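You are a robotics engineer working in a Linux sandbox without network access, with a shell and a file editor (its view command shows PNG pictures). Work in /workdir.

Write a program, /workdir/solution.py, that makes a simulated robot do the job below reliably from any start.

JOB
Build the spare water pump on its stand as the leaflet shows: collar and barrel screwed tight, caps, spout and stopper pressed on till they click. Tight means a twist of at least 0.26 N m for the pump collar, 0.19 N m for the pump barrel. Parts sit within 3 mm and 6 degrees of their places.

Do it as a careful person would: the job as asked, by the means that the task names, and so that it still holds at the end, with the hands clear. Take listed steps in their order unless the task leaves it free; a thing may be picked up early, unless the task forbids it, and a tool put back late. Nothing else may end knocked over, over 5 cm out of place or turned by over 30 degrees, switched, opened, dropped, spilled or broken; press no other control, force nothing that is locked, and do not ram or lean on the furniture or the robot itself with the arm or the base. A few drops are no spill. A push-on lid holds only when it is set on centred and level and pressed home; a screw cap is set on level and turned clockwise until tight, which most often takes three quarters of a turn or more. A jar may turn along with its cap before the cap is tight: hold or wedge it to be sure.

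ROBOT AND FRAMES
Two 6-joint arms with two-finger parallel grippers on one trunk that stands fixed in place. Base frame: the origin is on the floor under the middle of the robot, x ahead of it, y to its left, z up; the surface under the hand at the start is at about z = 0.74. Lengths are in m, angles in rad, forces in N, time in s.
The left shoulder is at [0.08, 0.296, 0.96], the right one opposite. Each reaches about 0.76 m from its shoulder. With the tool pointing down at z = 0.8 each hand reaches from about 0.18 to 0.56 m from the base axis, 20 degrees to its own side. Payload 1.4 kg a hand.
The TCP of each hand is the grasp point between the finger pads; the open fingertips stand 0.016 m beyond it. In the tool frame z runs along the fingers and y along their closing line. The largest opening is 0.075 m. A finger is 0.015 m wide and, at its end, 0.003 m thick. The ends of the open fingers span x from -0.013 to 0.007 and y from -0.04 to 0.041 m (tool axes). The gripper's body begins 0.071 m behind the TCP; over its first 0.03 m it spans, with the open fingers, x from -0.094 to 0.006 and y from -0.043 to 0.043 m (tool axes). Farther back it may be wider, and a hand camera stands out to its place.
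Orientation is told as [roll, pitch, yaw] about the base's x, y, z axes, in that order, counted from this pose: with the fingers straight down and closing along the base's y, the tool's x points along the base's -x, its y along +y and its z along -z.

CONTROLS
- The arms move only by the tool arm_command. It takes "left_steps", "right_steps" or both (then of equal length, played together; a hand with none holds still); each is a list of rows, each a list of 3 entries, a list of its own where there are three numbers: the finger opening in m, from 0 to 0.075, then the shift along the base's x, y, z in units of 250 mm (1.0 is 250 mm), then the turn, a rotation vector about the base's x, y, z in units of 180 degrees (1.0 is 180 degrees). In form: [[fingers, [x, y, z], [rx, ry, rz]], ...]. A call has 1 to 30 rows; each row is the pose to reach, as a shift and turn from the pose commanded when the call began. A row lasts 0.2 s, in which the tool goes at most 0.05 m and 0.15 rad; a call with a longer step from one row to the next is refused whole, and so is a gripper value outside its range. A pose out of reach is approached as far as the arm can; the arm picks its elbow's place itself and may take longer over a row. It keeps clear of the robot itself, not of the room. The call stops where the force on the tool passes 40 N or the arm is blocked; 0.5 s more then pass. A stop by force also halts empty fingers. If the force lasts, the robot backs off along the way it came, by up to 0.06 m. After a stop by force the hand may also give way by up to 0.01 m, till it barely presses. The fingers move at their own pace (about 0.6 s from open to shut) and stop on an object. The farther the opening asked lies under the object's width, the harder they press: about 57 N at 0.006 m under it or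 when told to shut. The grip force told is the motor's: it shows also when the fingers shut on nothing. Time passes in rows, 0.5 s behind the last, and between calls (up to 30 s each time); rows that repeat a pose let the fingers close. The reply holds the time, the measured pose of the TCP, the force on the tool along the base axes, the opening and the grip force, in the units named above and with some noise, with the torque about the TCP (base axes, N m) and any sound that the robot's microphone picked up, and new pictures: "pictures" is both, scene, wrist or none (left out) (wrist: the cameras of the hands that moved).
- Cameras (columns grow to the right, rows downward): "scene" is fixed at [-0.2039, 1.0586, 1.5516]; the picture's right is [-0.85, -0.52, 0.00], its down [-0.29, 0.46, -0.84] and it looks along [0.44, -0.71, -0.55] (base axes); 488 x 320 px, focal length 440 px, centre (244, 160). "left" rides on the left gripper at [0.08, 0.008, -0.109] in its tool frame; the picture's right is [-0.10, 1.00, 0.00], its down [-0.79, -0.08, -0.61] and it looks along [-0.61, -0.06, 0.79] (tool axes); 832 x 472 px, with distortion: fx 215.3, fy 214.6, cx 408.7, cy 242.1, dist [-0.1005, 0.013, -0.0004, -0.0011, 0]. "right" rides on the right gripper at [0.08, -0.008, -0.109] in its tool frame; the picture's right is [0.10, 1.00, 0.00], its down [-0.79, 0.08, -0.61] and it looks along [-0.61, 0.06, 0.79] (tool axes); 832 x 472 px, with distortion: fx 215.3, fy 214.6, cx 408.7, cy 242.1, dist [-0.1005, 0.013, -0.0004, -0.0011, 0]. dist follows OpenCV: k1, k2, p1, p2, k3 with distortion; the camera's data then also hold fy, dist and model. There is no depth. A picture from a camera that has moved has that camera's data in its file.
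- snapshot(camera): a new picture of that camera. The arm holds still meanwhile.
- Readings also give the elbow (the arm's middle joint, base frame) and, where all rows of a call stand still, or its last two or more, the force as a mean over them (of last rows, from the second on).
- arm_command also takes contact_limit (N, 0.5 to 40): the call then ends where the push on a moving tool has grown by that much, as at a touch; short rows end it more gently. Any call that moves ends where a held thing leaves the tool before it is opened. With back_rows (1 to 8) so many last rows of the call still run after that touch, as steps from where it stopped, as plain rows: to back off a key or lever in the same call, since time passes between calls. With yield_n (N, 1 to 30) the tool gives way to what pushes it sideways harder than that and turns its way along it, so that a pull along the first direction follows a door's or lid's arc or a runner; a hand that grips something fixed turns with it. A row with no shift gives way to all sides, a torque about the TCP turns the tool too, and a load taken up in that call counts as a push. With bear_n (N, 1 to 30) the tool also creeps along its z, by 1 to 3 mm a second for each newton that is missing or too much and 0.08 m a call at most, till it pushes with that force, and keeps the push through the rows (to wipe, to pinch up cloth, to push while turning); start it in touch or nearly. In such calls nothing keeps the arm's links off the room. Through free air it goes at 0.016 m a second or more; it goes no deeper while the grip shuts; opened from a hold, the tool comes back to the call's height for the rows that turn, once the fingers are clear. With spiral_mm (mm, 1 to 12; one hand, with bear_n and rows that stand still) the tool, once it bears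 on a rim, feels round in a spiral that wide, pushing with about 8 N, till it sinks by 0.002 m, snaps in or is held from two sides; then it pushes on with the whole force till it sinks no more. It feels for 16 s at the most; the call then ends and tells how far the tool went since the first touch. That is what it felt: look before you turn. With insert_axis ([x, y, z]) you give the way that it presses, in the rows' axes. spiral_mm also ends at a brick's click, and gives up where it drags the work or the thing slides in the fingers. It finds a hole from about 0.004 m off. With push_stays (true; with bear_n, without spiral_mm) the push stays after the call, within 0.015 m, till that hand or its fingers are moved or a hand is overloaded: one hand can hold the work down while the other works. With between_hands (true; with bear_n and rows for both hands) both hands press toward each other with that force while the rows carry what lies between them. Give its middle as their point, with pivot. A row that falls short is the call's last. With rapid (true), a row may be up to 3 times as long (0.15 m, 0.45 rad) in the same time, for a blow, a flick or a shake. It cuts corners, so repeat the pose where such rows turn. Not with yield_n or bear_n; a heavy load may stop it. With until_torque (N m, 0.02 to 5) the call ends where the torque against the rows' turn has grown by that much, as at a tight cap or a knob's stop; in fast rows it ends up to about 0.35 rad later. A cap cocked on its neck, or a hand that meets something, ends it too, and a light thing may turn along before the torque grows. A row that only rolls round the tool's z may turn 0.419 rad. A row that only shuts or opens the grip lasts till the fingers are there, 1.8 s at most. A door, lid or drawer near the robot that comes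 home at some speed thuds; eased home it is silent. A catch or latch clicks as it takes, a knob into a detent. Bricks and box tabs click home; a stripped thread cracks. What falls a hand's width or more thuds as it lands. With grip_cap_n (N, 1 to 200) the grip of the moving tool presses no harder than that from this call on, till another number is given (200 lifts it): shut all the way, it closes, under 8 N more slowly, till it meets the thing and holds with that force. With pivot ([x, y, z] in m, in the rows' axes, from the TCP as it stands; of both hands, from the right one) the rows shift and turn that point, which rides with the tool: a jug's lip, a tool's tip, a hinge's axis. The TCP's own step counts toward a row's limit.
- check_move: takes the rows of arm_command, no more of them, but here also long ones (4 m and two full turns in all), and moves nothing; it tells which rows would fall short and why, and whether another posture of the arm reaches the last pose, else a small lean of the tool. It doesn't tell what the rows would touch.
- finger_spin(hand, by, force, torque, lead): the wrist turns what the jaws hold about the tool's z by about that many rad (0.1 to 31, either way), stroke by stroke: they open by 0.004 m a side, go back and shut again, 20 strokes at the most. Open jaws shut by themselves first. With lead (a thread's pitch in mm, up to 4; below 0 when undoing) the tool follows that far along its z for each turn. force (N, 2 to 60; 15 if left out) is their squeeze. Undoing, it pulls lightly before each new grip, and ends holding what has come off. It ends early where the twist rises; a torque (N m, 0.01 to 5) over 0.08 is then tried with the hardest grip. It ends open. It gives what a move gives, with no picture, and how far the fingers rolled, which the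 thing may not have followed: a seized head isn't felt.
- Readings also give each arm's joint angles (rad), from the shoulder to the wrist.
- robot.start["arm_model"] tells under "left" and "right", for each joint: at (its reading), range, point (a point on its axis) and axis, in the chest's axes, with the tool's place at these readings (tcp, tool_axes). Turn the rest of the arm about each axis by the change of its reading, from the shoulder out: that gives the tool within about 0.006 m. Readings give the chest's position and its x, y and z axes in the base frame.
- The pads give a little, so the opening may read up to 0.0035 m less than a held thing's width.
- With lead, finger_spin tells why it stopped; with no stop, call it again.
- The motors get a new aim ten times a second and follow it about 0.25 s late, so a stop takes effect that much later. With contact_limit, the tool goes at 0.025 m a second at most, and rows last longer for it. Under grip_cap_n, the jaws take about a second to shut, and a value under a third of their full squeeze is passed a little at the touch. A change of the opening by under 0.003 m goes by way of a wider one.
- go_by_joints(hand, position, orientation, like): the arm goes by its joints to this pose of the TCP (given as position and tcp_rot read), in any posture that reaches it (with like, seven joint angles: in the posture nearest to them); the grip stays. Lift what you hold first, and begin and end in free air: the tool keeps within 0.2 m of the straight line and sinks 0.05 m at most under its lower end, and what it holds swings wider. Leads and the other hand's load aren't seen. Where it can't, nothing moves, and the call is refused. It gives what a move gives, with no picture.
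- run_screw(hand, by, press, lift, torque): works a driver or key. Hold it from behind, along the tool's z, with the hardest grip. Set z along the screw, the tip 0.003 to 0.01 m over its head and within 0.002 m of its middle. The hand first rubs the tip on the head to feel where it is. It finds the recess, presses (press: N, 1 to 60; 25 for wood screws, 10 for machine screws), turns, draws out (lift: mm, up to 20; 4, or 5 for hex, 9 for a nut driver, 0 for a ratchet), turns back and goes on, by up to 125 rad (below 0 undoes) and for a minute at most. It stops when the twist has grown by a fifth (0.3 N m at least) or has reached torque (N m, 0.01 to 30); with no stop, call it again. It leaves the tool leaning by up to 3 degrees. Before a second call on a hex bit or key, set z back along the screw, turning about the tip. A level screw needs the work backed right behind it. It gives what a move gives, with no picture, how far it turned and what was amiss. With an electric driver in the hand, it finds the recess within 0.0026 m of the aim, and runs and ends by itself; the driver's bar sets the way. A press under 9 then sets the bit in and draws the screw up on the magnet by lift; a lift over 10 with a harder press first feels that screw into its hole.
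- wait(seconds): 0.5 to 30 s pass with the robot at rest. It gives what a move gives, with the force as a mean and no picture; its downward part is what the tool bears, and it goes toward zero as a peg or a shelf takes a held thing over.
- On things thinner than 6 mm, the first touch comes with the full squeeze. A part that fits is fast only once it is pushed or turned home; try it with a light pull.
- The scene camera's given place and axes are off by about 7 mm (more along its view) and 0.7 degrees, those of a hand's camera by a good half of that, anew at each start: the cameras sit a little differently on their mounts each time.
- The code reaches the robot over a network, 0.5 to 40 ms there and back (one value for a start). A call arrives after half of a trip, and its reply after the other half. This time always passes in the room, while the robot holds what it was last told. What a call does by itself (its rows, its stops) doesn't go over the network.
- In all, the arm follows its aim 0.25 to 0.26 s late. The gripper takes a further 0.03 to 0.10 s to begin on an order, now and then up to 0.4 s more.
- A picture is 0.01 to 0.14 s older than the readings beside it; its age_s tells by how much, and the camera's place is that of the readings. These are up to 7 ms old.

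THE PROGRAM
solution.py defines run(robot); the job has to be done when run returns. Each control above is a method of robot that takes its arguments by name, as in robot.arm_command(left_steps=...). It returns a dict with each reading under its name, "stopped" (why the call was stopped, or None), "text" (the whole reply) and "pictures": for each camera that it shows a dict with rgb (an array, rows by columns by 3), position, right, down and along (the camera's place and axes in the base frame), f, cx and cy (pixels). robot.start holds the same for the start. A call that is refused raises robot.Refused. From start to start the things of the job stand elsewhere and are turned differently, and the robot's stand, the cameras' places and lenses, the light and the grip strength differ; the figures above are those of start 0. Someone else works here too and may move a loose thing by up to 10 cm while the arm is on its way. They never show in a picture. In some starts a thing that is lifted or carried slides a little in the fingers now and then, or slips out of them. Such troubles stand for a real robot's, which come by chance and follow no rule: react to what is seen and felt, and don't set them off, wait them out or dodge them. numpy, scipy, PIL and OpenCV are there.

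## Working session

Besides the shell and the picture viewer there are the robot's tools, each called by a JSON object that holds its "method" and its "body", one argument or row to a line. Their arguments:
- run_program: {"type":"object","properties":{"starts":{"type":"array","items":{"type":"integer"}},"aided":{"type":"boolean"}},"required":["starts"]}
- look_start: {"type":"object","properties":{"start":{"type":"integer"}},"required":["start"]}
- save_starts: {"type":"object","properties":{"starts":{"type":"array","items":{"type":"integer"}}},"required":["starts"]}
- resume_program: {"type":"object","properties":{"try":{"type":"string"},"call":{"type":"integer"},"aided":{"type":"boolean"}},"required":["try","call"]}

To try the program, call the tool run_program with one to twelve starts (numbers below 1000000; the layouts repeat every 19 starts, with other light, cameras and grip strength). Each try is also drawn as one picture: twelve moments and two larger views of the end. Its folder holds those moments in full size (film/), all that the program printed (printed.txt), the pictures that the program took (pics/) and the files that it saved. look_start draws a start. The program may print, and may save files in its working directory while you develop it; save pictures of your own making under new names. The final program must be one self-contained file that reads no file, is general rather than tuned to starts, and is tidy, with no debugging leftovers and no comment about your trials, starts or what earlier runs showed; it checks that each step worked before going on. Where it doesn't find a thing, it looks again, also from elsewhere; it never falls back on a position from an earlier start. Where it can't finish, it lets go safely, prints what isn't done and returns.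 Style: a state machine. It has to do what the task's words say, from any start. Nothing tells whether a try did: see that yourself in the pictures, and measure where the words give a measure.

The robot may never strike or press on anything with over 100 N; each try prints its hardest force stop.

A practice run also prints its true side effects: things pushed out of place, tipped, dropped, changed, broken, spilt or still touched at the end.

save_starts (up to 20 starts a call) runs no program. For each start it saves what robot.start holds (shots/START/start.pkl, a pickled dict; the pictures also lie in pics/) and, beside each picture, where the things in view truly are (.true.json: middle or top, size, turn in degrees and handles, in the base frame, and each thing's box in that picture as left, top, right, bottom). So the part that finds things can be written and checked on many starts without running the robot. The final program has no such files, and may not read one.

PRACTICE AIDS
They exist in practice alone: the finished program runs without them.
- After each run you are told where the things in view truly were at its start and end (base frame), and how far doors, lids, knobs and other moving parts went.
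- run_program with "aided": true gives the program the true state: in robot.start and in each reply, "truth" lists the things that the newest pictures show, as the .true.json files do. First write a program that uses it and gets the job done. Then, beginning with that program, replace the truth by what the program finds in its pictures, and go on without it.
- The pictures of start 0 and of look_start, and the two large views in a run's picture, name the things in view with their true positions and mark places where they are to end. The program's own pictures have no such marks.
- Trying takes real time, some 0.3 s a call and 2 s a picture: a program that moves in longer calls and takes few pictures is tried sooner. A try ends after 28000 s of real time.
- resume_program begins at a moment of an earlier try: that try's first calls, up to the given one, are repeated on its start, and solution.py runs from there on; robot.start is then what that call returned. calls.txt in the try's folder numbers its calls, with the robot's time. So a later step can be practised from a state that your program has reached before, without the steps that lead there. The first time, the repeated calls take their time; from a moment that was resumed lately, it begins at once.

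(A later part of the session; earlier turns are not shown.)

```bash
cd /workdir; cat src/60_plan.py
```

```text
# ---------------------------------------------------------------- keeping clear

class Shape:
    """The hand at an opening, and what it holds, as convex pieces in the tool's frame."""

    def __init__(self, gap, held=None):
        blocks = finger_solids(gap) + hand_solids(gap)
        if held:
            blocks.append(Block(carry(held.local, np.vstack([solid.hull for solid in held.solids])) / MM))
        planes = [np.unique(block.planes.round(6), axis=0) for block in blocks]
        self.planes = np.array([np.resize(piece, (max(map(len, planes)), 4)) for piece in planes])
        self.corners = np.vstack([block.hull for block in blocks])

    @staticmethod
    @functools.lru_cache(64)
    def empty(gap):
        return Shape(gap)

    def distances(self, points):
        return (self.planes[..., :3] @ points.T + self.planes[..., 3:]).max(1).min(0)


class Scene:
    """What one arm must keep clear of, as points. Each asks for some room and would like some more.

    The things in `close`, points in the base frame, are worked on and so may be come near."""

    TIGHT, WIDE, FAR = (0.3 * MM, 3 * MM), (3 * MM, 9 * MM), (12 * MM, 12 * MM)
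    LINK, HIGHEST = 0.05, BOARD_TOP + 0.088
    PLATFORM = grid(np.arange(0.165, 0.05, -0.02), np.arange(-0.47, 0.48, 0.01), 0.858).reshape(-1, 3)
    FENCE = np.vstack([np.linspace((*a, z), (*b, z), count) for z in np.arange(0, 0.18, 0.02) for a, b, count in (
        ((-0.7, 0.42), (0.48, 0.42), 60), ((0.48, 0.42), (0.48, 0.2), 12), ((0.48, 0.2), (0.7, 0.2), 12))])
    RIM = BOARD[0].skin(3 * MM)[(abs(BOARD[0].skin(3 * MM)[:, :2]) > BOARD_SIZE - MM).any(1)]

    def __init__(self, cell, arm, without=(), close=()):
        self.arm, board, other = arm, cell.board.pose(), cell.other(arm)
        self.to_board = inverse(board)
        clouds = [(points, self.TIGHT) for points in (*close, carry(board, self.RIM))]
        for body in cell.things():
            if body is cell.leaflet:
                clouds.append((carry(body.pose(), body.skin * [1.2, 1, 1]), (7 * MM, 9 * MM)))
            elif body not in without and body is not arm.held:
                clouds.append((carry(body.pose(), body.skin), self.WIDE))
        columns = [each.kinematics.base * [1, 1, 0] + z * UP for each in cell.arms for z in np.arange(0.86, 1.02, 0.03)]
        clouds += [(self.PLATFORM, self.FAR), (carry(board, self.FENCE), self.FAR),
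                   (carry(other.pose(), hand_skin(round(other.gap, 2))), self.FAR),
                   (np.vstack([columns, other.kinematics.links(other.joints(), 1)]), (self.LINK + 0.01, 0.015))]
        self.points = np.vstack([points for points, _ in clouds])
        self.asked, self.liked = np.vstack([np.tile(room, (len(points), 1)) for points, room in clouds]).T
        self.tree = cKDTree(self.points)

    def room(self, tool, shape, joints, enough=1.0):
        """The clearance of the arm: 0 is the least that will do and 1 is ample."""
        local, reach = carry(inverse(tool), self.points), self.asked + enough * self.liked
        near = (np.maximum(shape.corners.min(0) - local, local - shape.corners.max(0)).max(1) < reach).nonzero()[0]
        corners = carry(self.to_board @ tool, shape.corners)
        floor = np.where((abs(corners[:, :2]) < BOARD_SIZE).all(1), 0, TABLE - BOARD_TOP)
        gaps, nearest = self.tree.query(self.arm.kinematics.links(joints, 2), distance_upper_bound=0.16)
        nearest = nearest[gaps < 1]
        return min(((shape.distances(local[near]) - self.asked[near]) / self.liked[near]).min(initial=enough),
                   ((gaps[gaps < 1] - self.LINK - self.asked[nearest]) / self.liked[nearest]).min(initial=enough),
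                   ((corners[:, 2] - floor).min() - self.TIGHT[0]) / self.TIGHT[1])


class Transit:
    """A way through free air, in straight stretches of the joints, above all that may stand on the bench."""

    def __init__(self, cell, arm):
        self.arm, self.scene = arm, Scene(cell, arm)
        self.shape = Shape(min(max(arm.gap, arm.opening), Arm.OPEN), arm.held)

    def probe(self, joints):
        """Where the hand is at these joint angles, its clearance, and its height over loose parts."""
        tool = self.arm.error.correct(self.arm.kinematics.forward(joints))[0]
        lowest = carry(tool, self.shape.corners)[:, 2].min()
        return tool, np.array([self.scene.room(tool, self.shape, joints, 5), (lowest - Scene.HIGHEST) / 0.012])

    def length(self, a, b):
        tools = [self.arm.kinematics.forward(q) for q in np.linspace(a, b, 4)]
        return sum(self.apart(*pair) for pair in zip(tools, tools[1:]))

    @staticmethod
    def apart(A, B):
        return np.linalg.norm(A[:3, 3] - B[:3, 3]) + 0.08 * np.linalg.norm(A[:3, :3] - B[:3, :3])

    def stretch(self, a, b, ends, care):
        """Joint angles along a stretch, closer together near things; None if it comes too near."""
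        length, done, path = self.length(a, b) + 1e-6, 0, []
        while True:
            tool, room = self.probe(a + (b - a) * done)
            wanted = np.min([spare - 0.25 + care * self.apart(tool, end) * np.array([25, 40]) for end, spare in ends], 0)
            if (room < np.minimum(wanted, [1.5 * care, 1])).any():
                return None
            path.append(a + (b - a) * done)
            if done == 1:
                return path[1:]
            done = min(1, done + np.interp(room[0], (0, 5), (0.007, 0.04)) / length)

    def stops(self, joints, tool):
        """Postures that lead away from an end: raised, leant back, drawn in, and moved aside."""
        home = self.arm.home
        return ([self.arm.joints_for(lifted(tool, height)) for height in (0.04, 0.09)]
                + [joints - [0, lean, 0, 0, 0, 0] for lean in (0.12, 0.3)]
                + [np.r_[joints[0], home[1:5], joints[5]], np.r_[joints[0], (joints + home)[1:5] / 2, joints[5]]]
                + [self.arm.joints_for(shift(*aside, 0.02) @ tool) for aside in 0.04 * np.vstack([np.eye(2), -np.eye(2)])])

    def path(self, goal, cares=(1, 0.4, 0.1)):
        """The shortest chain of clear stretches, tried with less and less care; None if there is none."""
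        nodes = [self.arm.joints(), self.arm.joints_for(goal)]
        ends = [self.probe(joints) for joints in nodes]
        nodes += [stop for joints, (tool, _) in zip(nodes, ends) for stop in self.stops(joints, tool)
                  if self.arm.kinematics.room(stop) > 0.03] + [self.arm.home]
        for care in cares:
            queue, paths = [(0, 0, 0, 0)], {}
            while queue and 1 not in paths:
                _, cost, node, parent = heapq.heappop(queue)
                stretch = None if node in paths else self.stretch(nodes[parent], nodes[node], ends, care) if node else []
                if stretch is not None:
                    paths[node] = paths.get(parent, []) + stretch
                    for onward in set(range(len(nodes))) - set(paths):
                        total = cost + self.length(nodes[node], nodes[onward]) + 0.03
                        heapq.heappush(queue, (total + self.length(nodes[onward], nodes[1]), total, onward, node))
            if 1 in paths:
                return paths[1]
        return None

    def go(self, path):
        """Follow a path, and note the height at which the hand is free of what lies under its end."""
        aims = [self.arm.ahead(self.arm.kinematics.forward(joints)) for joints in path]
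        self.arm.free = None
        self.arm.go(aims + aims[-1:])
        self.arm.free = self.arm.read[2, 3]


# ---------------------------------------------------------------- planning

SPINS = [pose(turn(k * 15 * DEG * UP)) for k in range(24)]
Hold = namedtuple("Hold", "cost tool")


@functools.lru_cache(None)
def holds(part):
    """Ways to hold a part: poses of the tool in its frame. For a round part one direction stands for all."""
    step, found = STEPS[part.name], []
    points = [step.grip * UP] + [SPOUT_BEND] * (part.name == "spout")
    for point, pitch in itertools.product(points, (0, 12, 24, 36, 44, 52, 65, 80, -15, -50, -65)):
        for spin in SPINS[:1] if part.round else SPINS:
            tool = pose(t=point) @ spin @ pose(hand_axes(0, -pitch * DEG)) @ shift(z=-PAD - 2.5 * MM * (abs(pitch) > 45))
            skins = [carry(inverse(lifted(tool, height)), part.skin) for height in (0, 0.01, 0.02, 0.03)]
            if (Shape.empty(step.width).distances(skins[0]).min() > -0.2 * MM
                    and Shape.empty(step.width + 0.012).distances(np.vstack(skins)).min() > 2.5 * MM):
                found.append(Hold(abs(pitch - 5) / 50 + 0.3 * (pitch < 0) + 0.5 * (point is SPOUT_BEND), tool))
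    return found


class Stance(namedtuple("Stance", "cost arm hold site spin opening")):
    """How an arm takes or leaves a part at a site."""

    def target(self):
        return self.site.pose() @ self.spin

    def tool(self):
        return self.target() @ (inverse(self.arm.held.local) if self.arm.held else self.hold)

    def gate(self):
        """Where the move through free air ends."""
        return pose(t=self.site.way) @ self.tool()


def cost(option):
    return option.cost


def strain(kinematics, joints):
    """The cost of a posture: infinite if it's out of reach, small with a straight wrist."""
    room = kinematics.room(joints)
    return np.inf if room < 0.04 else (1 - ramp(room, 0.03, 0.3)) ** 2 + 0.2 * (joints[4] - np.pi / 2) ** 2 + 0.05 * joints[5] ** 2


class Site:
    """A place where a part is taken or left, in any of some spins, which have their prices.

    `pose` tells where it is as now believed; the hand comes and goes along `way`."""

    OPENINGS = ((0.018, 0), (0.012, 0.15), (0.008, 0.4), (0.005, 1.0))

    def __init__(self, cell, part, pose, way, prices=None, close=None, seat=False, more=()):
        self.part, self.pose, self.way, self.seat, self.rated = part, pose, way, seat, {}
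        self.prices = np.zeros(len(SPINS) if part.round else 1) if prices is None else prices
        without = [part] + (cell.pump() if close else [])
        self.scenes = {arm: Scene(cell, arm, without, [*(close or ()), *more]) for arm in cell.arms}
        self.screens = [cell.parts[name] for name in ("barrel", "push cap") if seat and part.name in SOCKETS]

    def rate(self, arm, tool):
        """The cost of having the tool there, and the opening to come with."""
        tools = [tool, lifted(tool, self.way[2] / 2), pose(t=self.way) @ tool]
        if arm.kinematics.room(arm.kinematics.joints(tool)) < -0.15:
            return np.inf, 0
        joints = np.linspace(arm.joints_for(tools[0]), arm.joints_for(tools[2]), 3)
        posture, options = max(strain(arm.kinematics, q) for q in joints[::2]), [(np.inf, 0)]
        if self.screens and posture < np.inf:
            posture += 1.5 * hidden(carry(tool, arm.mount[:3, 3]), carry(self.pose(), [0.008 * UP]), self.screens)[0]
        for extra, price in self.OPENINGS:
            opening, room = min(Arm.OPEN, STEPS[self.part.name].width + extra), 1
            if posture + price >= min(options)[0]:
                break
            for T, q in zip(tools, joints):
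                room = min(room, self.scenes[arm].room(T, Shape.empty(opening), q)) if room > 0 else room
            options.append((posture + price + 2 * (1 - room) ** 2 if room > 0 else np.inf, opening))
        return min(options)

    def rating(self, arm, tool):
        key = arm, np.rint(tool * 1e4).astype(int).tobytes()
        if key not in self.rated:
            self.rated[key] = self.rate(arm, tool)
        return self.rated[key]

    def stance(self, arm, hold):
        place, best = self.pose(), Stance(np.inf, arm, hold, self, None, 0)
        for spin, price in zip(SPINS, self.prices):
            if price < best.cost:
                rating, opening = self.rating(arm, place @ spin @ hold)
                best = min(best, Stance(price + rating, arm, hold, self, spin, opening), key=cost)
        return best


Leg = namedtuple("Leg", "cost start end")
Stroke = namedtuple("Stroke", "cost stance sweep")


class Planner:
    """Chooses arms, holds, places to put things down, and places to look from."""

    RELAY, NEAR = 2.5, 0.405
    SPOTS = grid(np.arange(-0.39, 0.4, 0.015), np.arange(-0.135, 0.14, 0.015)).reshape(-1, 3)

    def __init__(self, cell):
        self.cell, self.spurned = cell, Counter()

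    def reaches(self, points):
        """How far points of the board are from each arm's base."""
        points = carry(self.cell.board.pose(), points)
        return np.stack([np.linalg.norm((points - arm.kinematics.base)[..., :2], axis=-1) for arm in self.cell.arms])

    def pump_skin(self, without):
        return [carry(part.pose(), part.skin) for part in self.cell.pump() if part is not without]

    def source(self, part, more=()):
        top = carry(part.pose(), part.skin)[:, 2].max() - carry(part.pose(), STEPS[part.name].grip * UP)[2]
        if part.parent is self.cell.stand:
            top = max(top, STEPS[part.name].mouth - part.local[2, 3] - 0.01)
        return Site(self.cell, part, part.pose, (top + 0.028) * UP,
                    close=self.pump_skin(part) if part.parent is self.cell.stand else None, more=more)

    def seat(self, part, stand=None, collar=None, prices=None):
        """The part's place on the pump; given poses of the stand and the collar, on the pump as it will be."""
        cell, step = self.cell, STEPS[part.name]
        close, place = self.pump_skin(part), lambda: lifted(cell.seat(part), step.early)
        if stand is not None:
            future = stand @ collar
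            close = [carry(lifted(future, STEPS[name].seat), cell.parts[name].skin) for name in ("collar", "barrel", "push cap")]
            place = lambda: lifted(future @ SOCKETS[part.name], step.seat - SOCKETS[part.name][2, 3])
        way = (step.mouth - step.seat - step.early + 0.022) * UP
        if part.name in SOCKETS:
            way = way + 0.012 * place()[:3, :3] @ unit(SOCKETS[part.name][:3, 3] * [1, 1, 0])
        return Site(cell, part, place, way, prices, close, seat=True)

    def spin_prices(self, stand):
        """What it will cost to fit the spout and the stopper, for each spin of the collar."""
        spout, stopper = (self.cell.parts[name] for name in SOCKETS)
        starts = self.starts(spout) if spout.known else self.anyhow(spout)
        costs = np.repeat([self.direct(starts, [self.seat(spout, stand, spin)]).cost
                           + self.direct(self.anyhow(stopper), [self.seat(stopper, stand, spin)]).cost
                           for spin in SPINS[::2]], 2).clip(0, 20)
        costs = np.array([np.roll(costs, k) for k in (0, 1, -1)])
        return (costs.max(0) + costs.mean(0)) / 2

    def anyhow(self, part):
        return [Stance(hold.cost + 0.5 * self.spurned[arm, id(hold.tool)], arm, hold.tool, None, None, 0)
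                for arm in self.cell.arms for hold in holds(part)]

    def starts(self, part, site=None):
        """The ways to take the part where it is, or at a site; if it's held, the way that it is held."""
        held = [Stance(0, arm, inverse(part.local), None, None, 0) for arm in self.cell.arms if arm.held is part]
        if held and not site:
            return held
        site = site or self.source(part)
        stances = [(site.stance(way.arm, way.hold), way.cost) for way in self.anyhow(part)]
        return [stance._replace(cost=stance.cost + price) for stance, price in stances if stance.cost < np.inf]

    @staticmethod
    def direct(starts, sites):
        """The cheapest way from any of the starts to any of the sites, without letting go."""
        best = Leg(np.inf, None, None)
        for start in sorted(starts, key=cost):
            for site in sites if start.cost < best.cost else ():
                end = site.stance(start.arm, start.hold)
                best = min(best, Leg(start.cost + end.cost, start, end), key=cost)
        return best

    def spots(self, part, avoid=None, count=5):
        """Free places to stand a part on, well within reach of the arms and outside a polygon."""
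        cell, size = self.cell, np.linalg.norm(part.skin[:, :2], axis=1).max()
        taken = np.vstack([carry(body.local, body.skin) for body in cell.loose() + [cell.holders] if body is not part])
        free = cKDTree(taken[:, :2]).query(self.SPOTS[:, :2])[0] - size
        floors = cell.floor(self.SPOTS[:, None] + (part.radius + 0.01) * Finder.RING)
        near, far = np.sort(self.reaches(self.SPOTS), axis=0)
        costs = (20 * np.maximum(far - 0.46, 0) + 3 * (1 - ramp(free, 0.012, 0.07)) ** 2 + 10 * np.maximum(0.3 - near, 0)
                 + 3 * ramp(np.linalg.norm(self.SPOTS - cell.stand.local[:3, 3], axis=1), 0.19, 0.11))
        costs[(free < 0.012) | (np.ptp(floors, axis=1) > 0) | (near > 0.5)
              | (carry(cell.board.pose(), self.SPOTS)[:, 0] < 0.235)] = np.inf
        if avoid is not None:
            costs[outside(avoid, self.SPOTS) < size + 0.03] = np.inf
        places = []
        while len(places) < count and costs.min() < np.inf:
            places.append(pose(t=self.SPOTS[costs.argmin()] + floors[costs.argmin(), 0] * UP))
            costs[np.linalg.norm(self.SPOTS - places[-1][:3, 3], axis=1) < 0.07] = np.inf
        return places

    def spot(self, part, place, prices=None):
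        return Site(self.cell, part, lambda: self.cell.board.pose() @ place, 0.035 * UP, prices)

    def route(self, part, prices=None):
        """The first leg of the part's way to its seat: straight there, or to where it is taken anew."""
        starts, seat = self.starts(part), self.seat(part, prices=prices)
        best = self.direct(starts, [seat])
        if best.cost < 2 * self.RELAY or part.name == "spout" or not starts:
            return best
        for place in self.spots(part):
            for spin in SPINS[:1] if part.round else SPINS[:12:3]:
                site = self.spot(part, place @ spin)
                leg = self.direct(starts, [site])
                if leg.cost + self.RELAY < best.cost:
                    onward = self.direct(self.starts(part, site), [seat])
                    best = min(best, leg._replace(cost=leg.cost + self.RELAY + onward.cost), key=cost)
        return best

    def aside(self, part, avoid=None):
        """A leg that takes the part to any free place."""
        prices = np.zeros(len(SPINS))
        return self.direct(self.starts(part), [self.spot(part, place, prices) for place in self.spots(part, avoid, 8)])

    def hemmed(self, parts):
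        """Those of the parts that will be hard to take once the ones before them are on the pump."""
        cell = self.cell
        for k, part in enumerate(parts):
            if k and part in cell.loose() and part.name != "spout" and np.hypot(*(part.place() - cell.stand.place())[:2]) < 0.25:
                grown = [carry(cell.seat(earlier) @ shift(*aside), earlier.skin[::3]) for earlier in parts[:k]
                         for aside in 5 * MM * np.vstack([np.eye(3), -np.eye(2, 3)])]
                if min(map(cost, self.starts(part, self.source(part, grown))), default=np.inf) > 2.5:
                    yield part

    def workable(self):
        """Whether an arm can screw on the stand where it is, and reach both sockets."""
        stand = self.cell.stand
        return self.reaches(stand.local[:3, 3]).min() < self.NEAR + 0.025 and self.spin_prices(stand.pose()).min() < 8

    def lane(self, place):
        """The polygon that the stand's plate sweeps on its way to a place."""
        corners = self.cell.stand.solids[1].hull
        return ConvexHull(np.vstack([carry(T, corners) for T in (self.cell.stand.local, place)])[:, :2]).equations

    def berths(self):
        """Places for the stand within good reach, best first, with the parts that are in the way."""
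        cell, stand, options = self.cell, self.cell.stand, []
        near, far = np.sort(self.reaches(self.SPOTS), axis=0)
        skins = {body: carry(body.local, body.skin[::5]) for body in cell.loose() + [cell.holders] if body is not stand}
        for point, reach in zip(self.SPOTS[(near < self.NEAR) & (near > 0.31)], far[(near < self.NEAR) & (near > 0.31)]):
            place = pose(stand.local[:3, :3], point)
            lane = self.lane(place)
            blockers = [body for body, skin in skins.items() if outside(lane, skin).min() < 0.012
                        or np.linalg.norm((skin - point)[:, :2], axis=1).min() < 0.075]
            if ((abs(carry(place, stand.solids[1].hull)[:, :2]) < BOARD_SIZE - 5 * MM).all()
                    and not {cell.holders, cell.parts["spout"]} & set(blockers)):
                options.append((len(blockers) + 5 * np.linalg.norm(point - stand.local[:3, 3]) + 6 * reach, place, blockers))
        return [option[1:] for option in sorted(options, key=lambda option: option[0])]

    def shove(self, place):
        """A leg that slides the stand to a place without turning it."""
        stand = self.cell.stand
        return self.direct(self.starts(stand), [self.spot(stand, place)])

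    @staticmethod
    def rise(part):
        """How far the open hand must rise before it turns back around a screwed part."""
        return 0.0 * UP if part.round else 0.034 * UP

    def stroke(self, part):
        """Where to grip a part from above so that it can be turned clockwise as far as possible."""
        def level():
            return self.cell.stand.pose() @ pose(turn(heading(part.local[:, 0]) * UP), part.local[:3, 3])

        site, turning = (Site(self.cell, part, level, way, close=self.pump_skin(part)) for way in (0.034 * UP, self.rise(part)))
        options = []
        for arm, hold, spin in itertools.product(self.cell.arms, holds(part), SPINS if part.round else SPINS[:1]):
            rating, opening = site.rating(arm, level() @ spin @ hold.tool) if hold.tool[2, 2] < -0.999 else (np.inf, 0)
            steps = 0
            while steps < 12 and rating < np.inf > turning.rating(arm, level() @ spin @ SPINS[-steps - 1] @ hold.tool)[0]:
                steps += 1
            if steps > 2:
                options.append(Stroke(rating - steps + 20 * np.linalg.norm(arm.pose()[:3, 3] - part.place()),
                                      Stance(0, arm, hold.tool, site, spin, opening), steps * 15 * DEG))
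        if not options:
            raise Setback(f"no arm can turn the {part.name}")
        return min(options, key=cost)

    def lookouts(self, arm, point, avoid, partner):
        """Poses from which an arm sees a point well, across the line of sight from `partner`; the best come first."""
        cell, other = self.cell, self.cell.other(arm)
        across, options = heading(partner - point), []
        for bearing, distance, height, (aside, dip) in itertools.product(
                np.arange(24) * 15 * DEG, (0.22, 0.27, 0.33), np.array([15, 28, 45]) * DEG,
                ((0, 70), (-0.65, 70), (0.65, 70), (-0.65, 48), (0.65, 48))):
            axes = hand_axes(bearing + np.pi + aside, height - dip * DEG)
            eye = point + distance * turn(bearing * UP) @ [np.cos(height), 0, np.sin(height)]
            tool = pose(axes, eye - axes @ arm.mount[:3, 3])
            joints = arm.kinematics.joints(tool)
            price = (strain(arm.kinematics, joints) + 0.6 * abs(joints - arm.home)[0] + 12 * distance + height
                     + 2.2 * np.cos(bearing - across) ** 2 + 0.3 * abs(aside))
            options += [Hold(price, tool)] if price < np.inf else []
        scene, shape, found = Scene(cell, arm, close=avoid), Shape.empty(round(max(arm.gap, Arm.NARROW), 3)), []
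        around = point + 0.012 * np.vstack([np.eye(3), -np.eye(3)])
        blockers = [body for body in cell.things() + [other.fingers, other.hand] if body is not other.held]
        for price, tool in sorted(options, key=cost):
            joints, eye = arm.joints_for(tool), carry(tool, arm.mount[:3, 3])
            if (arm.kinematics.room(joints) > 0.05 and carry(tool, shape.corners)[:, 2].min() > Scene.HIGHEST + 0.02
                    and scene.room(tool, shape, joints, 2.5) >= 2.5):
                found.append(Hold(price + 6 * hidden(eye, around + 0.03 * unit(eye - point), blockers).mean(), tool))
            if len(found) > 8 and sorted(found, key=cost)[8].cost < price:
                break
        return [option.tool for option in sorted(found, key=cost)]


def outside(polygon, points):
    """How far points lie outside a convex polygon, seen from above."""
    return (points[:, :2] @ polygon[:, :2].T + polygon[:, 2]).max(1)
```

```bash
cd /workdir; cat src/70_job.py; cat dev/t50.py; cat dev/t25.py; cat dev/t47.py
```

```text
# ---------------------------------------------------------------- the job

class Job:
    """The state machine. Each state is a method that returns the next state, or None at the end.

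    survey -> plan -> (arrange -> slide) -> pick -> deliver -> set_down or fit -> (screw) -> check -> plan ... finish
    A setback in any state leads through recover back to plan; too many of them lead to give_up."""

    # Arm, place, yaw and pitch of the views that together cover the bench.
    SURVEY = ((1, (0.32, -0.28, 0.95), 0, 0), (1, (0.40, -0.28, 0.96), 0, -0.5), (0, (0.38, 0.10, 0.97), -0.3, -0.5),
              (0, (0.40, 0.40, 0.96), 0.1, -0.5), (0, (0.32, 0.42, 0.95), 0, 0), (1, (0.38, -0.02, 0.97), 0.3, -0.5))
    TIGHT, PATIENCE = 0.3, 18

    def __init__(self, robot):
        self.cell = Cell(robot)
        self.planner, self.todo = Planner(self.cell), list(self.cell.parts.values())
        self.attempts, self.strokes, self.cleared = Counter(), Counter(), set()
        self.errand = self.leg = self.turner = self.lookout = None
        self.slid = self.resisted = False
        self.searches = self.misfits = 0

    def run(self):
        state = self.survey
        while state:
            try:
                state = state()
            except (Setback, self.cell.robot.Refused) as trouble:
                print(f"Setback: {trouble}.")
                state = self.recover if self.patient() else self.give_up

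    def patient(self):
        """Count an attempt at the present step; tells whether another is allowed."""
        self.attempts[len(self.todo)] += 1
        return self.attempts[len(self.todo)] <= self.PATIENCE

    # ---- states

    def survey(self):
        cell, start = self.cell, self.cell.robot.start
        cell.board.put(None, board_guess([arm.view(start) for arm in cell.arms], [cell.hands()] * 2), doubt(40, 1, 0.05, 5))
        cell.take_stock([(arm, cell.readings, start) for arm in cell.arms] + self.tour(0))
        return self.plan

    def search(self):
        """Look over the bench again, each time from other places."""
        self.searches += 1
        for arm in self.cell.arms:
            self.park(arm)
        self.cell.take_stock(self.tour(self.searches))
        for part in self.cell.stand, self.todo[0]:
            if not part.known:
                self.attempts[len(self.todo)] += 3
                raise Setback(f"the {part.name} wasn't found")
        return self.plan

    def plan(self):
        """Decide what comes next. A part that has come unclicked is to be done again."""
        cell = self.cell
        if self.holder():
            return self.deliver if cell.stand.known else self.search
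        self.todo = [part for part in cell.parts.values()
                     if part in self.todo or STEPS[part.name].joint == "pressed" and part not in cell.clicked]
        if not self.todo:
            return self.finish
        part = self.todo[0]
        if not (part.known and cell.stand.known) or not self.searches and len(cell.things()) < len(STEPS) + 2:
            return self.search
        if not self.patient():
            return self.give_up
        for arm in cell.arms:
            self.park(arm)
        if part is cell.stand:
            return self.arrange
        if part.parent is cell.stand and STEPS[part.name].joint == "screwed" and self.seated(part, 0.009):
            return self.screw
        for later in self.planner.hemmed(self.todo) if part.name == "tube" else ():
            self.errand = functools.partial(self.planner.aside, later)
            if later not in self.cleared and self.errand().cost < np.inf:
                self.cleared.add(later)
                return self.pick
        prices = self.planner.spin_prices(cell.stand.pose()) if part.name == "collar" else None
        self.errand = functools.partial(self.planner.route, part, prices)
        return self.pick

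    def arrange(self):
        """Leave the stand where it is if the arms can work on it; otherwise clear a lane and slide it nearer."""
        planner = self.planner
        for place, blockers in [] if self.slid or planner.workable() else planner.berths()[:30]:
            self.leg = planner.shove(place)
            if self.leg.cost < np.inf and not blockers:
                return self.slide
            if self.leg.cost < np.inf:
                self.errand = functools.partial(planner.aside, blockers[0], planner.lane(place))
                if self.errand().cost < np.inf:
                    return self.pick
        self.todo.pop(0)
        return self.plan

    def slide(self):
        """Take most of the stand's weight, and slide it over the board."""
        arm, end = self.leg.start.arm, self.leg.end
        self.take(self.leg.start)
        arm.move(0.016 * UP)
        arm.go(arm.line(arm.aim, lifted(arm.aim_for(end.tool()), 0.016), 0.006))
        arm.straight(lifted(arm.pose(), end.tool()[2, 3] - arm.pose()[2, 3]))
        self.slid = True
        self.let_go(end, self.cell.board, doubt(3, 0.3, 0.1, 3))
        self.cell.see(arm, [self.cell.stand])
        return self.plan

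    def pick(self):
        start = self.errand().start
        if start is None:
            raise Setback("no way was found to move the next part")
        self.take(start)
        self.misfits = 0
        start.arm.move(start.site.way)
        self.cell.inspect(start.arm)
        return self.deliver

    def deliver(self):
        """Choose the way on for the part as it really sits in the fingers. One that won't go in is taken anew."""
        part = self.holder().held
        for way in [self.errand, functools.partial(self.planner.aside, part)][::-1 if self.misfits > 2 else 1]:
            self.leg = way()
            if self.leg.cost < np.inf:
                return self.fit if self.leg.end.site.seat else self.set_down
        raise Setback(f"there is no place for the {part.name}")

    def set_down(self):
        end = self.leg.end
        arm, part = end.arm, end.site.part
        self.park(self.cell.other(arm))
        self.travel(arm, end.gate())
        self.cell.inspect(arm)
        arm.settle(lifted(end.tool(), 0.006), tries=1)
        arm.glide(lifted(end.tool(), -0.004))
        self.let_go(end, self.cell.board, doubt(1.5, 0.3, 0.1, 3))
        self.cell.see(arm, [part])
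        return self.plan

    def fit(self):
        """Line the part up over its seat with both cameras, lower it, and press it if it's one that clicks."""
        cell, end = self.cell, self.leg.end
        arm, part, step = end.arm, end.site.part, STEPS[end.site.part.name]
        mouth, self.misfits = step.mouth - step.seat - step.early, self.misfits + 1
        if part.name in SOCKETS:
            cell.belief.loosen(cell.parts[step.host], doubt(0.3, 0.2, 0.2, 1.5))
        self.park(cell.other(arm))
        self.travel(arm, end.gate())
        cell.inspect(arm, self.hosts(part))
        self.watch(cell.other(arm), carry(end.target(), mouth * UP), end)
        self.line_up(end, mouth + 0.003)
        if not (self.lower(end) and (step.joint != "pressed" or self.press(end))):
            raise Setback(f"the {part.name} doesn't go in")
        self.let_go(end, cell.stand, doubt(1.5, 2.5, 1.5, 2), step.early if step.joint == "laid" else 0)
        self.turner, self.resisted = None, False
        return self.check

    def screw(self):
        """One clockwise stroke. The part is tight when it resists, and after a fresh grip resists harder at once."""
        cell, part = self.cell, self.todo[0]
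        self.strokes[part] += 1
        if self.strokes[part] > 40:
            return self.give_up
        _, stance, sweep = self.planner.stroke(part)
        arm = stance.arm
        if arm is self.turner:
            back = heading((stance.tool() @ inverse(arm.pose()))[:, 0])
            arm.move(self.planner.rise(part))
            arm.go(self.circle(arm, lifted(stance.tool(), self.planner.rise(part)[2]),
                               np.linspace(-((back + 0.8) % (2 * np.pi) - 0.8), 0, 26)))
            cell.find_spin(arm, part)
        else:
            self.come_over(stance, cell.find_spin)
        self.turner = None
        self.close_on(stance)
        before, pace = arm.pose(), 3 * DEG if self.resisted else 6 * DEG
        aims = self.circle(arm, lifted(before, -0.01), -np.arange(pace, min(sweep, 29.5 * pace), pace))
        aims[0][:3, :3] = turn(-pace * UP) @ arm.aim[:3, :3]
        stop = arm.call(aims, until_torque=self.TIGHT + 0.15 * self.resisted)
        turned = (1 - heading((arm.pose() @ inverse(before))[:, 0])) % (2 * np.pi) - 1
        part.local = lifted(part.local, -PITCH * turned / (2 * np.pi)) @ pose(turn(-turned * UP))
        cell.belief.loosen(part, doubt(0.3, 0.7, 0.3, 3))
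        arm.relax()
        arm.release(stance.opening)
        resisted, self.resisted, self.turner = self.resisted, "torque" in (stop or ""), arm
        if stop and not self.resisted:
            raise Setback(f"the {arm.side} arm was stopped: {stop}")
        if resisted and self.resisted and turned < 20 * DEG:
            arm.move(0.035 * UP)
            self.turner = None
            return functools.partial(self.check, tight=True)
        return self.screw

    def check(self, tight=False):
        """See that the part sits where it belongs; if not, it is planned for again."""
        cell, part = self.cell, self.todo[0]
        step, shown = STEPS[part.name], []
        for arm in cell.arms:
            if np.linalg.norm(arm.camera.place() - part.place()) < 0.42:
                shown.append(cell.see(arm, self.hosts(part) + [part]).get(part))
        scores = [score for score in shown if score is not None]
        if scores and max(scores) < part.least:
            cell.lose(part)
            raise Setback(f"the {part.name} isn't on the pump")
        if step.joint == "screwed" and not tight:
            return self.plan
        if not self.seated(part, 0.003 if tight else max(step.slack, 0.003)):
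            raise Setback(f"the {part.name} doesn't sit right")
        seat = inverse(cell.stand.pose()) @ cell.seat(part)
        part.put(cell.stand, pose(turn(heading(part.local[:, 0]) * UP), (seat + part.local)[:3, 3] / 2),
                 doubt(0.3, 0.4, 0.3, 1))
        print(f"The {part.name} is in place.")
        self.todo.pop(0)
        return self.plan

    def recover(self):
        """Stop pressing and back away upward."""
        self.turner = None
        for arm in self.cell.arms:
            if arm.held is self.cell.stand:
                self.cell.lose(arm.held)
            rise = 0.035 if arm.free is None else arm.free - arm.read[2, 3]
            if rise > 0.008 or not (arm.held or arm.opening):
                arm.relax()
                if not arm.held:
                    arm.release(arm.gap + 0.014)
                arm.move(max(rise, 0) * UP)
        return self.plan

    def give_up(self):
        """Put down what is held, clear the hands, and tell what is left to do."""
        steps = [functools.partial(self.park, arm) for arm in self.cell.arms]
        for step in [self.put_away, self.put_away] + steps:
            try:
                step()
            except (Setback, self.cell.robot.Refused) as trouble:
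                print(f"Setback: {trouble}.")
        print("Not done: " + (", ".join(part.name for part in self.todo) or "clearing the hands") + ".")

    def finish(self):
        for arm in self.cell.arms:
            self.park(arm)
        print("The pump is built.")

    # ---- moves that the states share

    def holder(self):
        return next((arm for arm in self.cell.arms if arm.held), None)

    def hosts(self, part):
        """The parts by which the seat is found in a picture."""
        return list(dict.fromkeys([self.cell.stand, self.cell.parts[STEPS[part.name].host]]))

    def seated(self, part, over):
        """Whether a part has clicked on the right way round, or else is centred, level and less than `over` too high."""
        offset = inverse(self.cell.seat(part)) @ part.pose()
        if STEPS[part.name].joint == "pressed":
            return part in self.cell.clicked and (part.round or abs(heading(offset[:, 0])) < 4.5 * DEG)
        return np.hypot(*offset[:2, 3]) < 3 * MM and -3 * MM < offset[2, 3] < over and tilt(offset) < 5.5 * DEG

    def travel(self, arm, goal):
        transit = Transit(self.cell, arm)
        path = transit.path(goal)
        if not path:
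            raise Setback(f"the {arm.side} arm has no clear way")
        transit.go(path)

    def park(self, arm):
        if np.abs(arm.joints() - arm.home).max() > 0.15:
            self.travel(arm, arm.error.correct(arm.kinematics.forward(arm.home))[0])

    def tour(self, round_):
        """Pictures of the whole bench; later rounds are taken from a little aside."""
        shots, aside = [], min(round_, 1) * 0.035 * (turn(2.4 * round_ * UP)[:, 0] * [0.5, 1.5, 0] + 0.6 * UP)
        for index, place, yaw, pitch in self.SURVEY:
            arm = self.cell.arms[index]
            arm.opening = arm.opening if arm.held else Arm.OPEN
            transit = Transit(self.cell, arm)
            transit.go(transit.path(pose(hand_axes(yaw, pitch), place + aside), (1,)) or [])
            shots.append((arm, self.cell.readings, self.cell.robot.snapshot(camera=arm.side)))
        return shots

    def come_over(self, stance, look):
        """Bring the hand over a part and see exactly where it is."""
        arm, part = stance.arm, stance.site.part
        self.park(self.cell.other(arm))
        arm.opening, expected = stance.opening, part.local
        self.travel(arm, stance.gate())
        for _ in range(2):
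            before = inverse(arm.pose()) @ stance.tool()
            look(arm, part)
            moved = inverse(expected) @ part.local
            if np.linalg.norm(moved[:3, 3]) > 0.012 or moved.trace() < 3.97:
                raise Setback(f"the {part.name} stands otherwise than it seemed")
            change = np.linalg.norm((inverse(arm.pose()) @ stance.tool() - before)[:3, 3])
            arm.settle(stance.gate(), tries=1)
            if change < 0.003:
                break

    def close_on(self, stance):
        arm, step = stance.arm, STEPS[stance.site.part.name]
        arm.settle(stance.tool(), 1.1 * MM, 4)
        arm.grip(0, grip_cap_n=30 if step.joint == "laid" else 50)
        if not -4.5 * MM < arm.gap - step.width < 2 * MM:
            raise Setback(f"the fingers didn't close on the {step.name}")

    def take(self, stance):
        self.come_over(stance, self.cell.examine)
        self.planner.spurned[stance.arm, id(stance.hold)] += 1
        self.close_on(stance)
        stance.arm.hold(stance.site.part, carry(stance.spin @ stance.hold, PAD * UP))

    def let_go(self, stance, parent, sigma, drop=0):
        """Leave the held part standing at the stance's site, and draw the hand back."""
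        arm, part = stance.arm, stance.arm.held
        arm.relax(0.004 * (part in self.cell.clicked))
        now, target = (inverse(parent.pose()) @ T for T in (part.pose(), stance.target()))
        part.put(parent, pose(turn(heading(now[:, 0]) * UP), (*now[:2, 3], target[2, 3] - drop)), sigma)
        arm.held = None
        arm.release(stance.opening)
        arm.move(min(stance.site.way[2], 0.045) * UP)

    def put_away(self):
        if self.holder():
            self.leg = self.planner.aside(self.holder().held)
            if self.leg.end:
                self.set_down()

    def watch(self, arm, point, stance):
        """Send an arm to look at a point, clear of the other's work; after a misfit, from another side than before."""
        skin = hand_skin(round(stance.opening, 2))
        lookouts = self.planner.lookouts(arm, point, [carry(lifted(stance.tool(), height), skin) for height in (0, 0.04)],
                                         stance.arm.camera.place() if self.misfits % 2 else self.lookout)
        arm.opening = Arm.NARROW
        transit = Transit(self.cell, arm)
        transit.go(next(filter(None, (transit.path(goal, (1,)) for goal in lookouts[:9])), []))
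        self.lookout = arm.camera.place()

    def line_up(self, stance, height):
        """Bring the held part to rest over its seat, until new pictures show no offset."""
        cell, arm, part = self.cell, stance.arm, stance.arm.held
        for attempt in range(4):
            for eye in (cell.other(arm), arm)[:1 + bool(attempt)]:
                cell.see(eye, self.hosts(part) + [part])
            offset = (inverse(stance.target()) @ part.pose())[:3, 3] - height * UP
            if np.hypot(*offset[:2]) > 0.25 * MM or abs(offset[2]) > 2 * MM:
                arm.settle(lifted(stance.tool(), height), 0.3 * MM, 3 if attempt else 2)
            if attempt and np.hypot(*offset[:2]) < 1.2 * MM:
                return

    def lower(self, stance):
        """Let the part down in short stages; where it stands on an edge, rock it about. Tells if it got down."""
        arm, part, step, rocked = stance.arm, stance.arm.held, STEPS[stance.arm.held.name], 0

        def height():
            return (inverse(stance.target()) @ part.pose())[2, 3]

        while height() > (3.5 if step.joint == "pressed" else 1.2) * MM and part not in self.cell.clicked:
            before = height()
            if rocked:
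                arm.rock(lifted(stance.tool(), before - 0.005), rocked * 1.3 * MM)
            else:
                arm.glide(lifted(stance.tool(), max(before - 0.009, -0.004)))
            rocked = 0 if height() < before - 1.5 * MM else rocked + 1
            if rocked > (1 if height() < step.slack else 4):
                return height() < step.slack
        return True

    def press(self, stance):
        """Push harder and harder until the part clicks."""
        arm = stance.arm
        force = arm.force[2]
        for depth in np.arange(0.008, 0.05, 0.005):
            if arm.held in self.cell.clicked or arm.force[2] - force > 28:
                break
            arm.glide(lifted(stance.tool(), -depth), 0.4, 5)
        return arm.held in self.cell.clicked

    def circle(self, arm, tool, angles):
        """Aims that turn a pose of the tool about the pump's axis."""
        stand = self.cell.stand.pose()
        return [arm.aim_for(about(stand[:3, 3], angle * stand[:3, 2]) @ tool) for angle in angles]


def run(robot):
    Job(robot).run()
from t25 import *
keep={}
S=Finder.search
def search(self,parts,near=None): keep['f']=self; S(self,parts,near)
Finder.search=search
cell,shots,truth=stock(18); F=keep['f']; b=cell.parts['bellows']; print(b.pose()[:3,3]); b.known=False; B=cell.board.pose()
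for i,rest in enumerate(b.rests):
    print(i,[carry(B,s)[:2].round(2).tolist() for s in F.spots(b,carry(rest,b.middle)[2]-3*MM) if F.vacant(s,0)][:14])
    for f in sorted(F.finds(b,[rest],None),key=merit)[-3:]: print('  ',round(f.score,2),carry(B@f.place,b.middle))
spot=carry(inverse(B),[0.51,-0.396,0.749])*[1,1,0]; f=F.best(b,b.rests[2],spot); print(f.score,carry(B@f.place,b.middle),(B@f.place)[:3,2])
b.local=f.place; ims=[]
for s in F.sightings:
    if s.view.covers(b.place()):
        ims.append(crop(s.view,b,[],half=40)); ims.append(crop(s.view,b,[b],half=40)); v=copy.copy(s.view); v.image=np.dstack([s.likeness(b)]*3); ims.append(crop(v,b,[],half=40,gain=1))
sheet(ims,6)
from lab import *
from t21 import tposes
def stock(n):
    start,log,truth=load_survey(n)
    cell=Cell(Fake(start)); A={a.side:a for a in cell.arms}
    cell.board.put(None,board_guess([a.view(start) for a in cell.arms],[cell.hands()]*2),doubt(40,1,0.05,5))
    shots=[(a,cell.readings,start) for a in cell.arms]
    for side,rd,pic in log: cell.note(rd); shots.append((A[side],cell.readings,{'pictures':{side:pic}}))
    cell.take_stock(shots)
    return cell,shots,truth
if __name__=='__main__':
  for n in map(int,sys.argv[1:]):
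    t1=time.time(); cell,shots,truth=stock(n); T=tposes(truth)
    tl={NAMES.get(t['name']):t.get('tilt',0) for t in truth}
    # align gauge
    names=[k for k,p in cell.parts.items() if p.known and not tl[k]]
    a=np.array([cell.parts[k].local[:2,3] for k in names]); b=np.array([T[k][:2,3] for k in names])
    M=cv2.estimateAffinePartial2D(a*1000,b*1000,method=cv2.LMEDS)[0]; sc=np.hypot(*M[:,0]); E=dict(zip(names,np.linalg.norm(a*1000@M[:,:2].T+M[:,2]-b*1000,axis=1)))
    D=inverse(T['leaflet'])@cell.leaflet.local
    line='%d scale %.3f med %.1f leaf %s %.0f'%(n,sc,np.median(list(E.values())),np.round(D[:2,3]*1000),heading(D[:,0])/DEG)
    for name,p in cell.parts.items():
        if not p.known: line+=' %s MISSING'%name; continue
        e=E.get(name,0); dt=tilt(p.local)/DEG-tl[name]; dz=(p.local-T[name])[2,3]*1000
        sp=0 if len(p.solids)==1 else wrap(heading(p.local[:,0])-heading(T[name][:,0]))/DEG
        if name=='stand': sp=(sp+90)%180-90
        if e>2.5 or abs(dt)>3 or abs(sp)>3 or abs(dz)>2 and not tl[name]: line+=' [%s e%.0f dz%.0f tilt %.0f/%d spin %.0f]'%(name,e,dz,tilt(p.local)/DEG,tl[name],sp)
    t2=time.time()-t1; low=[]
    for A,rd,rep in shots:
        cell.note(rd); v=A.view(rep); sh=cell.study(A,v,count=14)
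        low+=[(b.name,round(float(s),2)) for b,s in sh.items() if s<0.33 and v.clear(b,cell.things()+cell.hands())]
    print(line,'low',low,'t %.1f'%t2,flush=True)
from t38 import *
def survey(run):
    out={}
    def hook(job,P):
        ts=job.cell.take_stock
        def take(shots): ts(shots); out['shots']=shots; raise Stop
        job.cell.take_stock=take
    job,P=rep(run,99,hook,None); return job,P,out['shots']
if __name__=='__main__':
  for run in sys.argv[1:]:
    job,P,shots=survey(run); cell=job.cell; s=''
    for A,rd,r in shots:
        cell.note(rd); v=A.view(r); sh=cell.study(A,v); s+=' %s%.2f/%.2f'%(A.side[0],sh[A.fingers],sh.get(cell.stand,0))
    print(run,s,[(job.G['inverse'](a.mount)@a.camera.local)[:3,3].round(4)*1000 for a in cell.arms],[k for k,p in cell.parts.items() if not p.known],flush=True)
```

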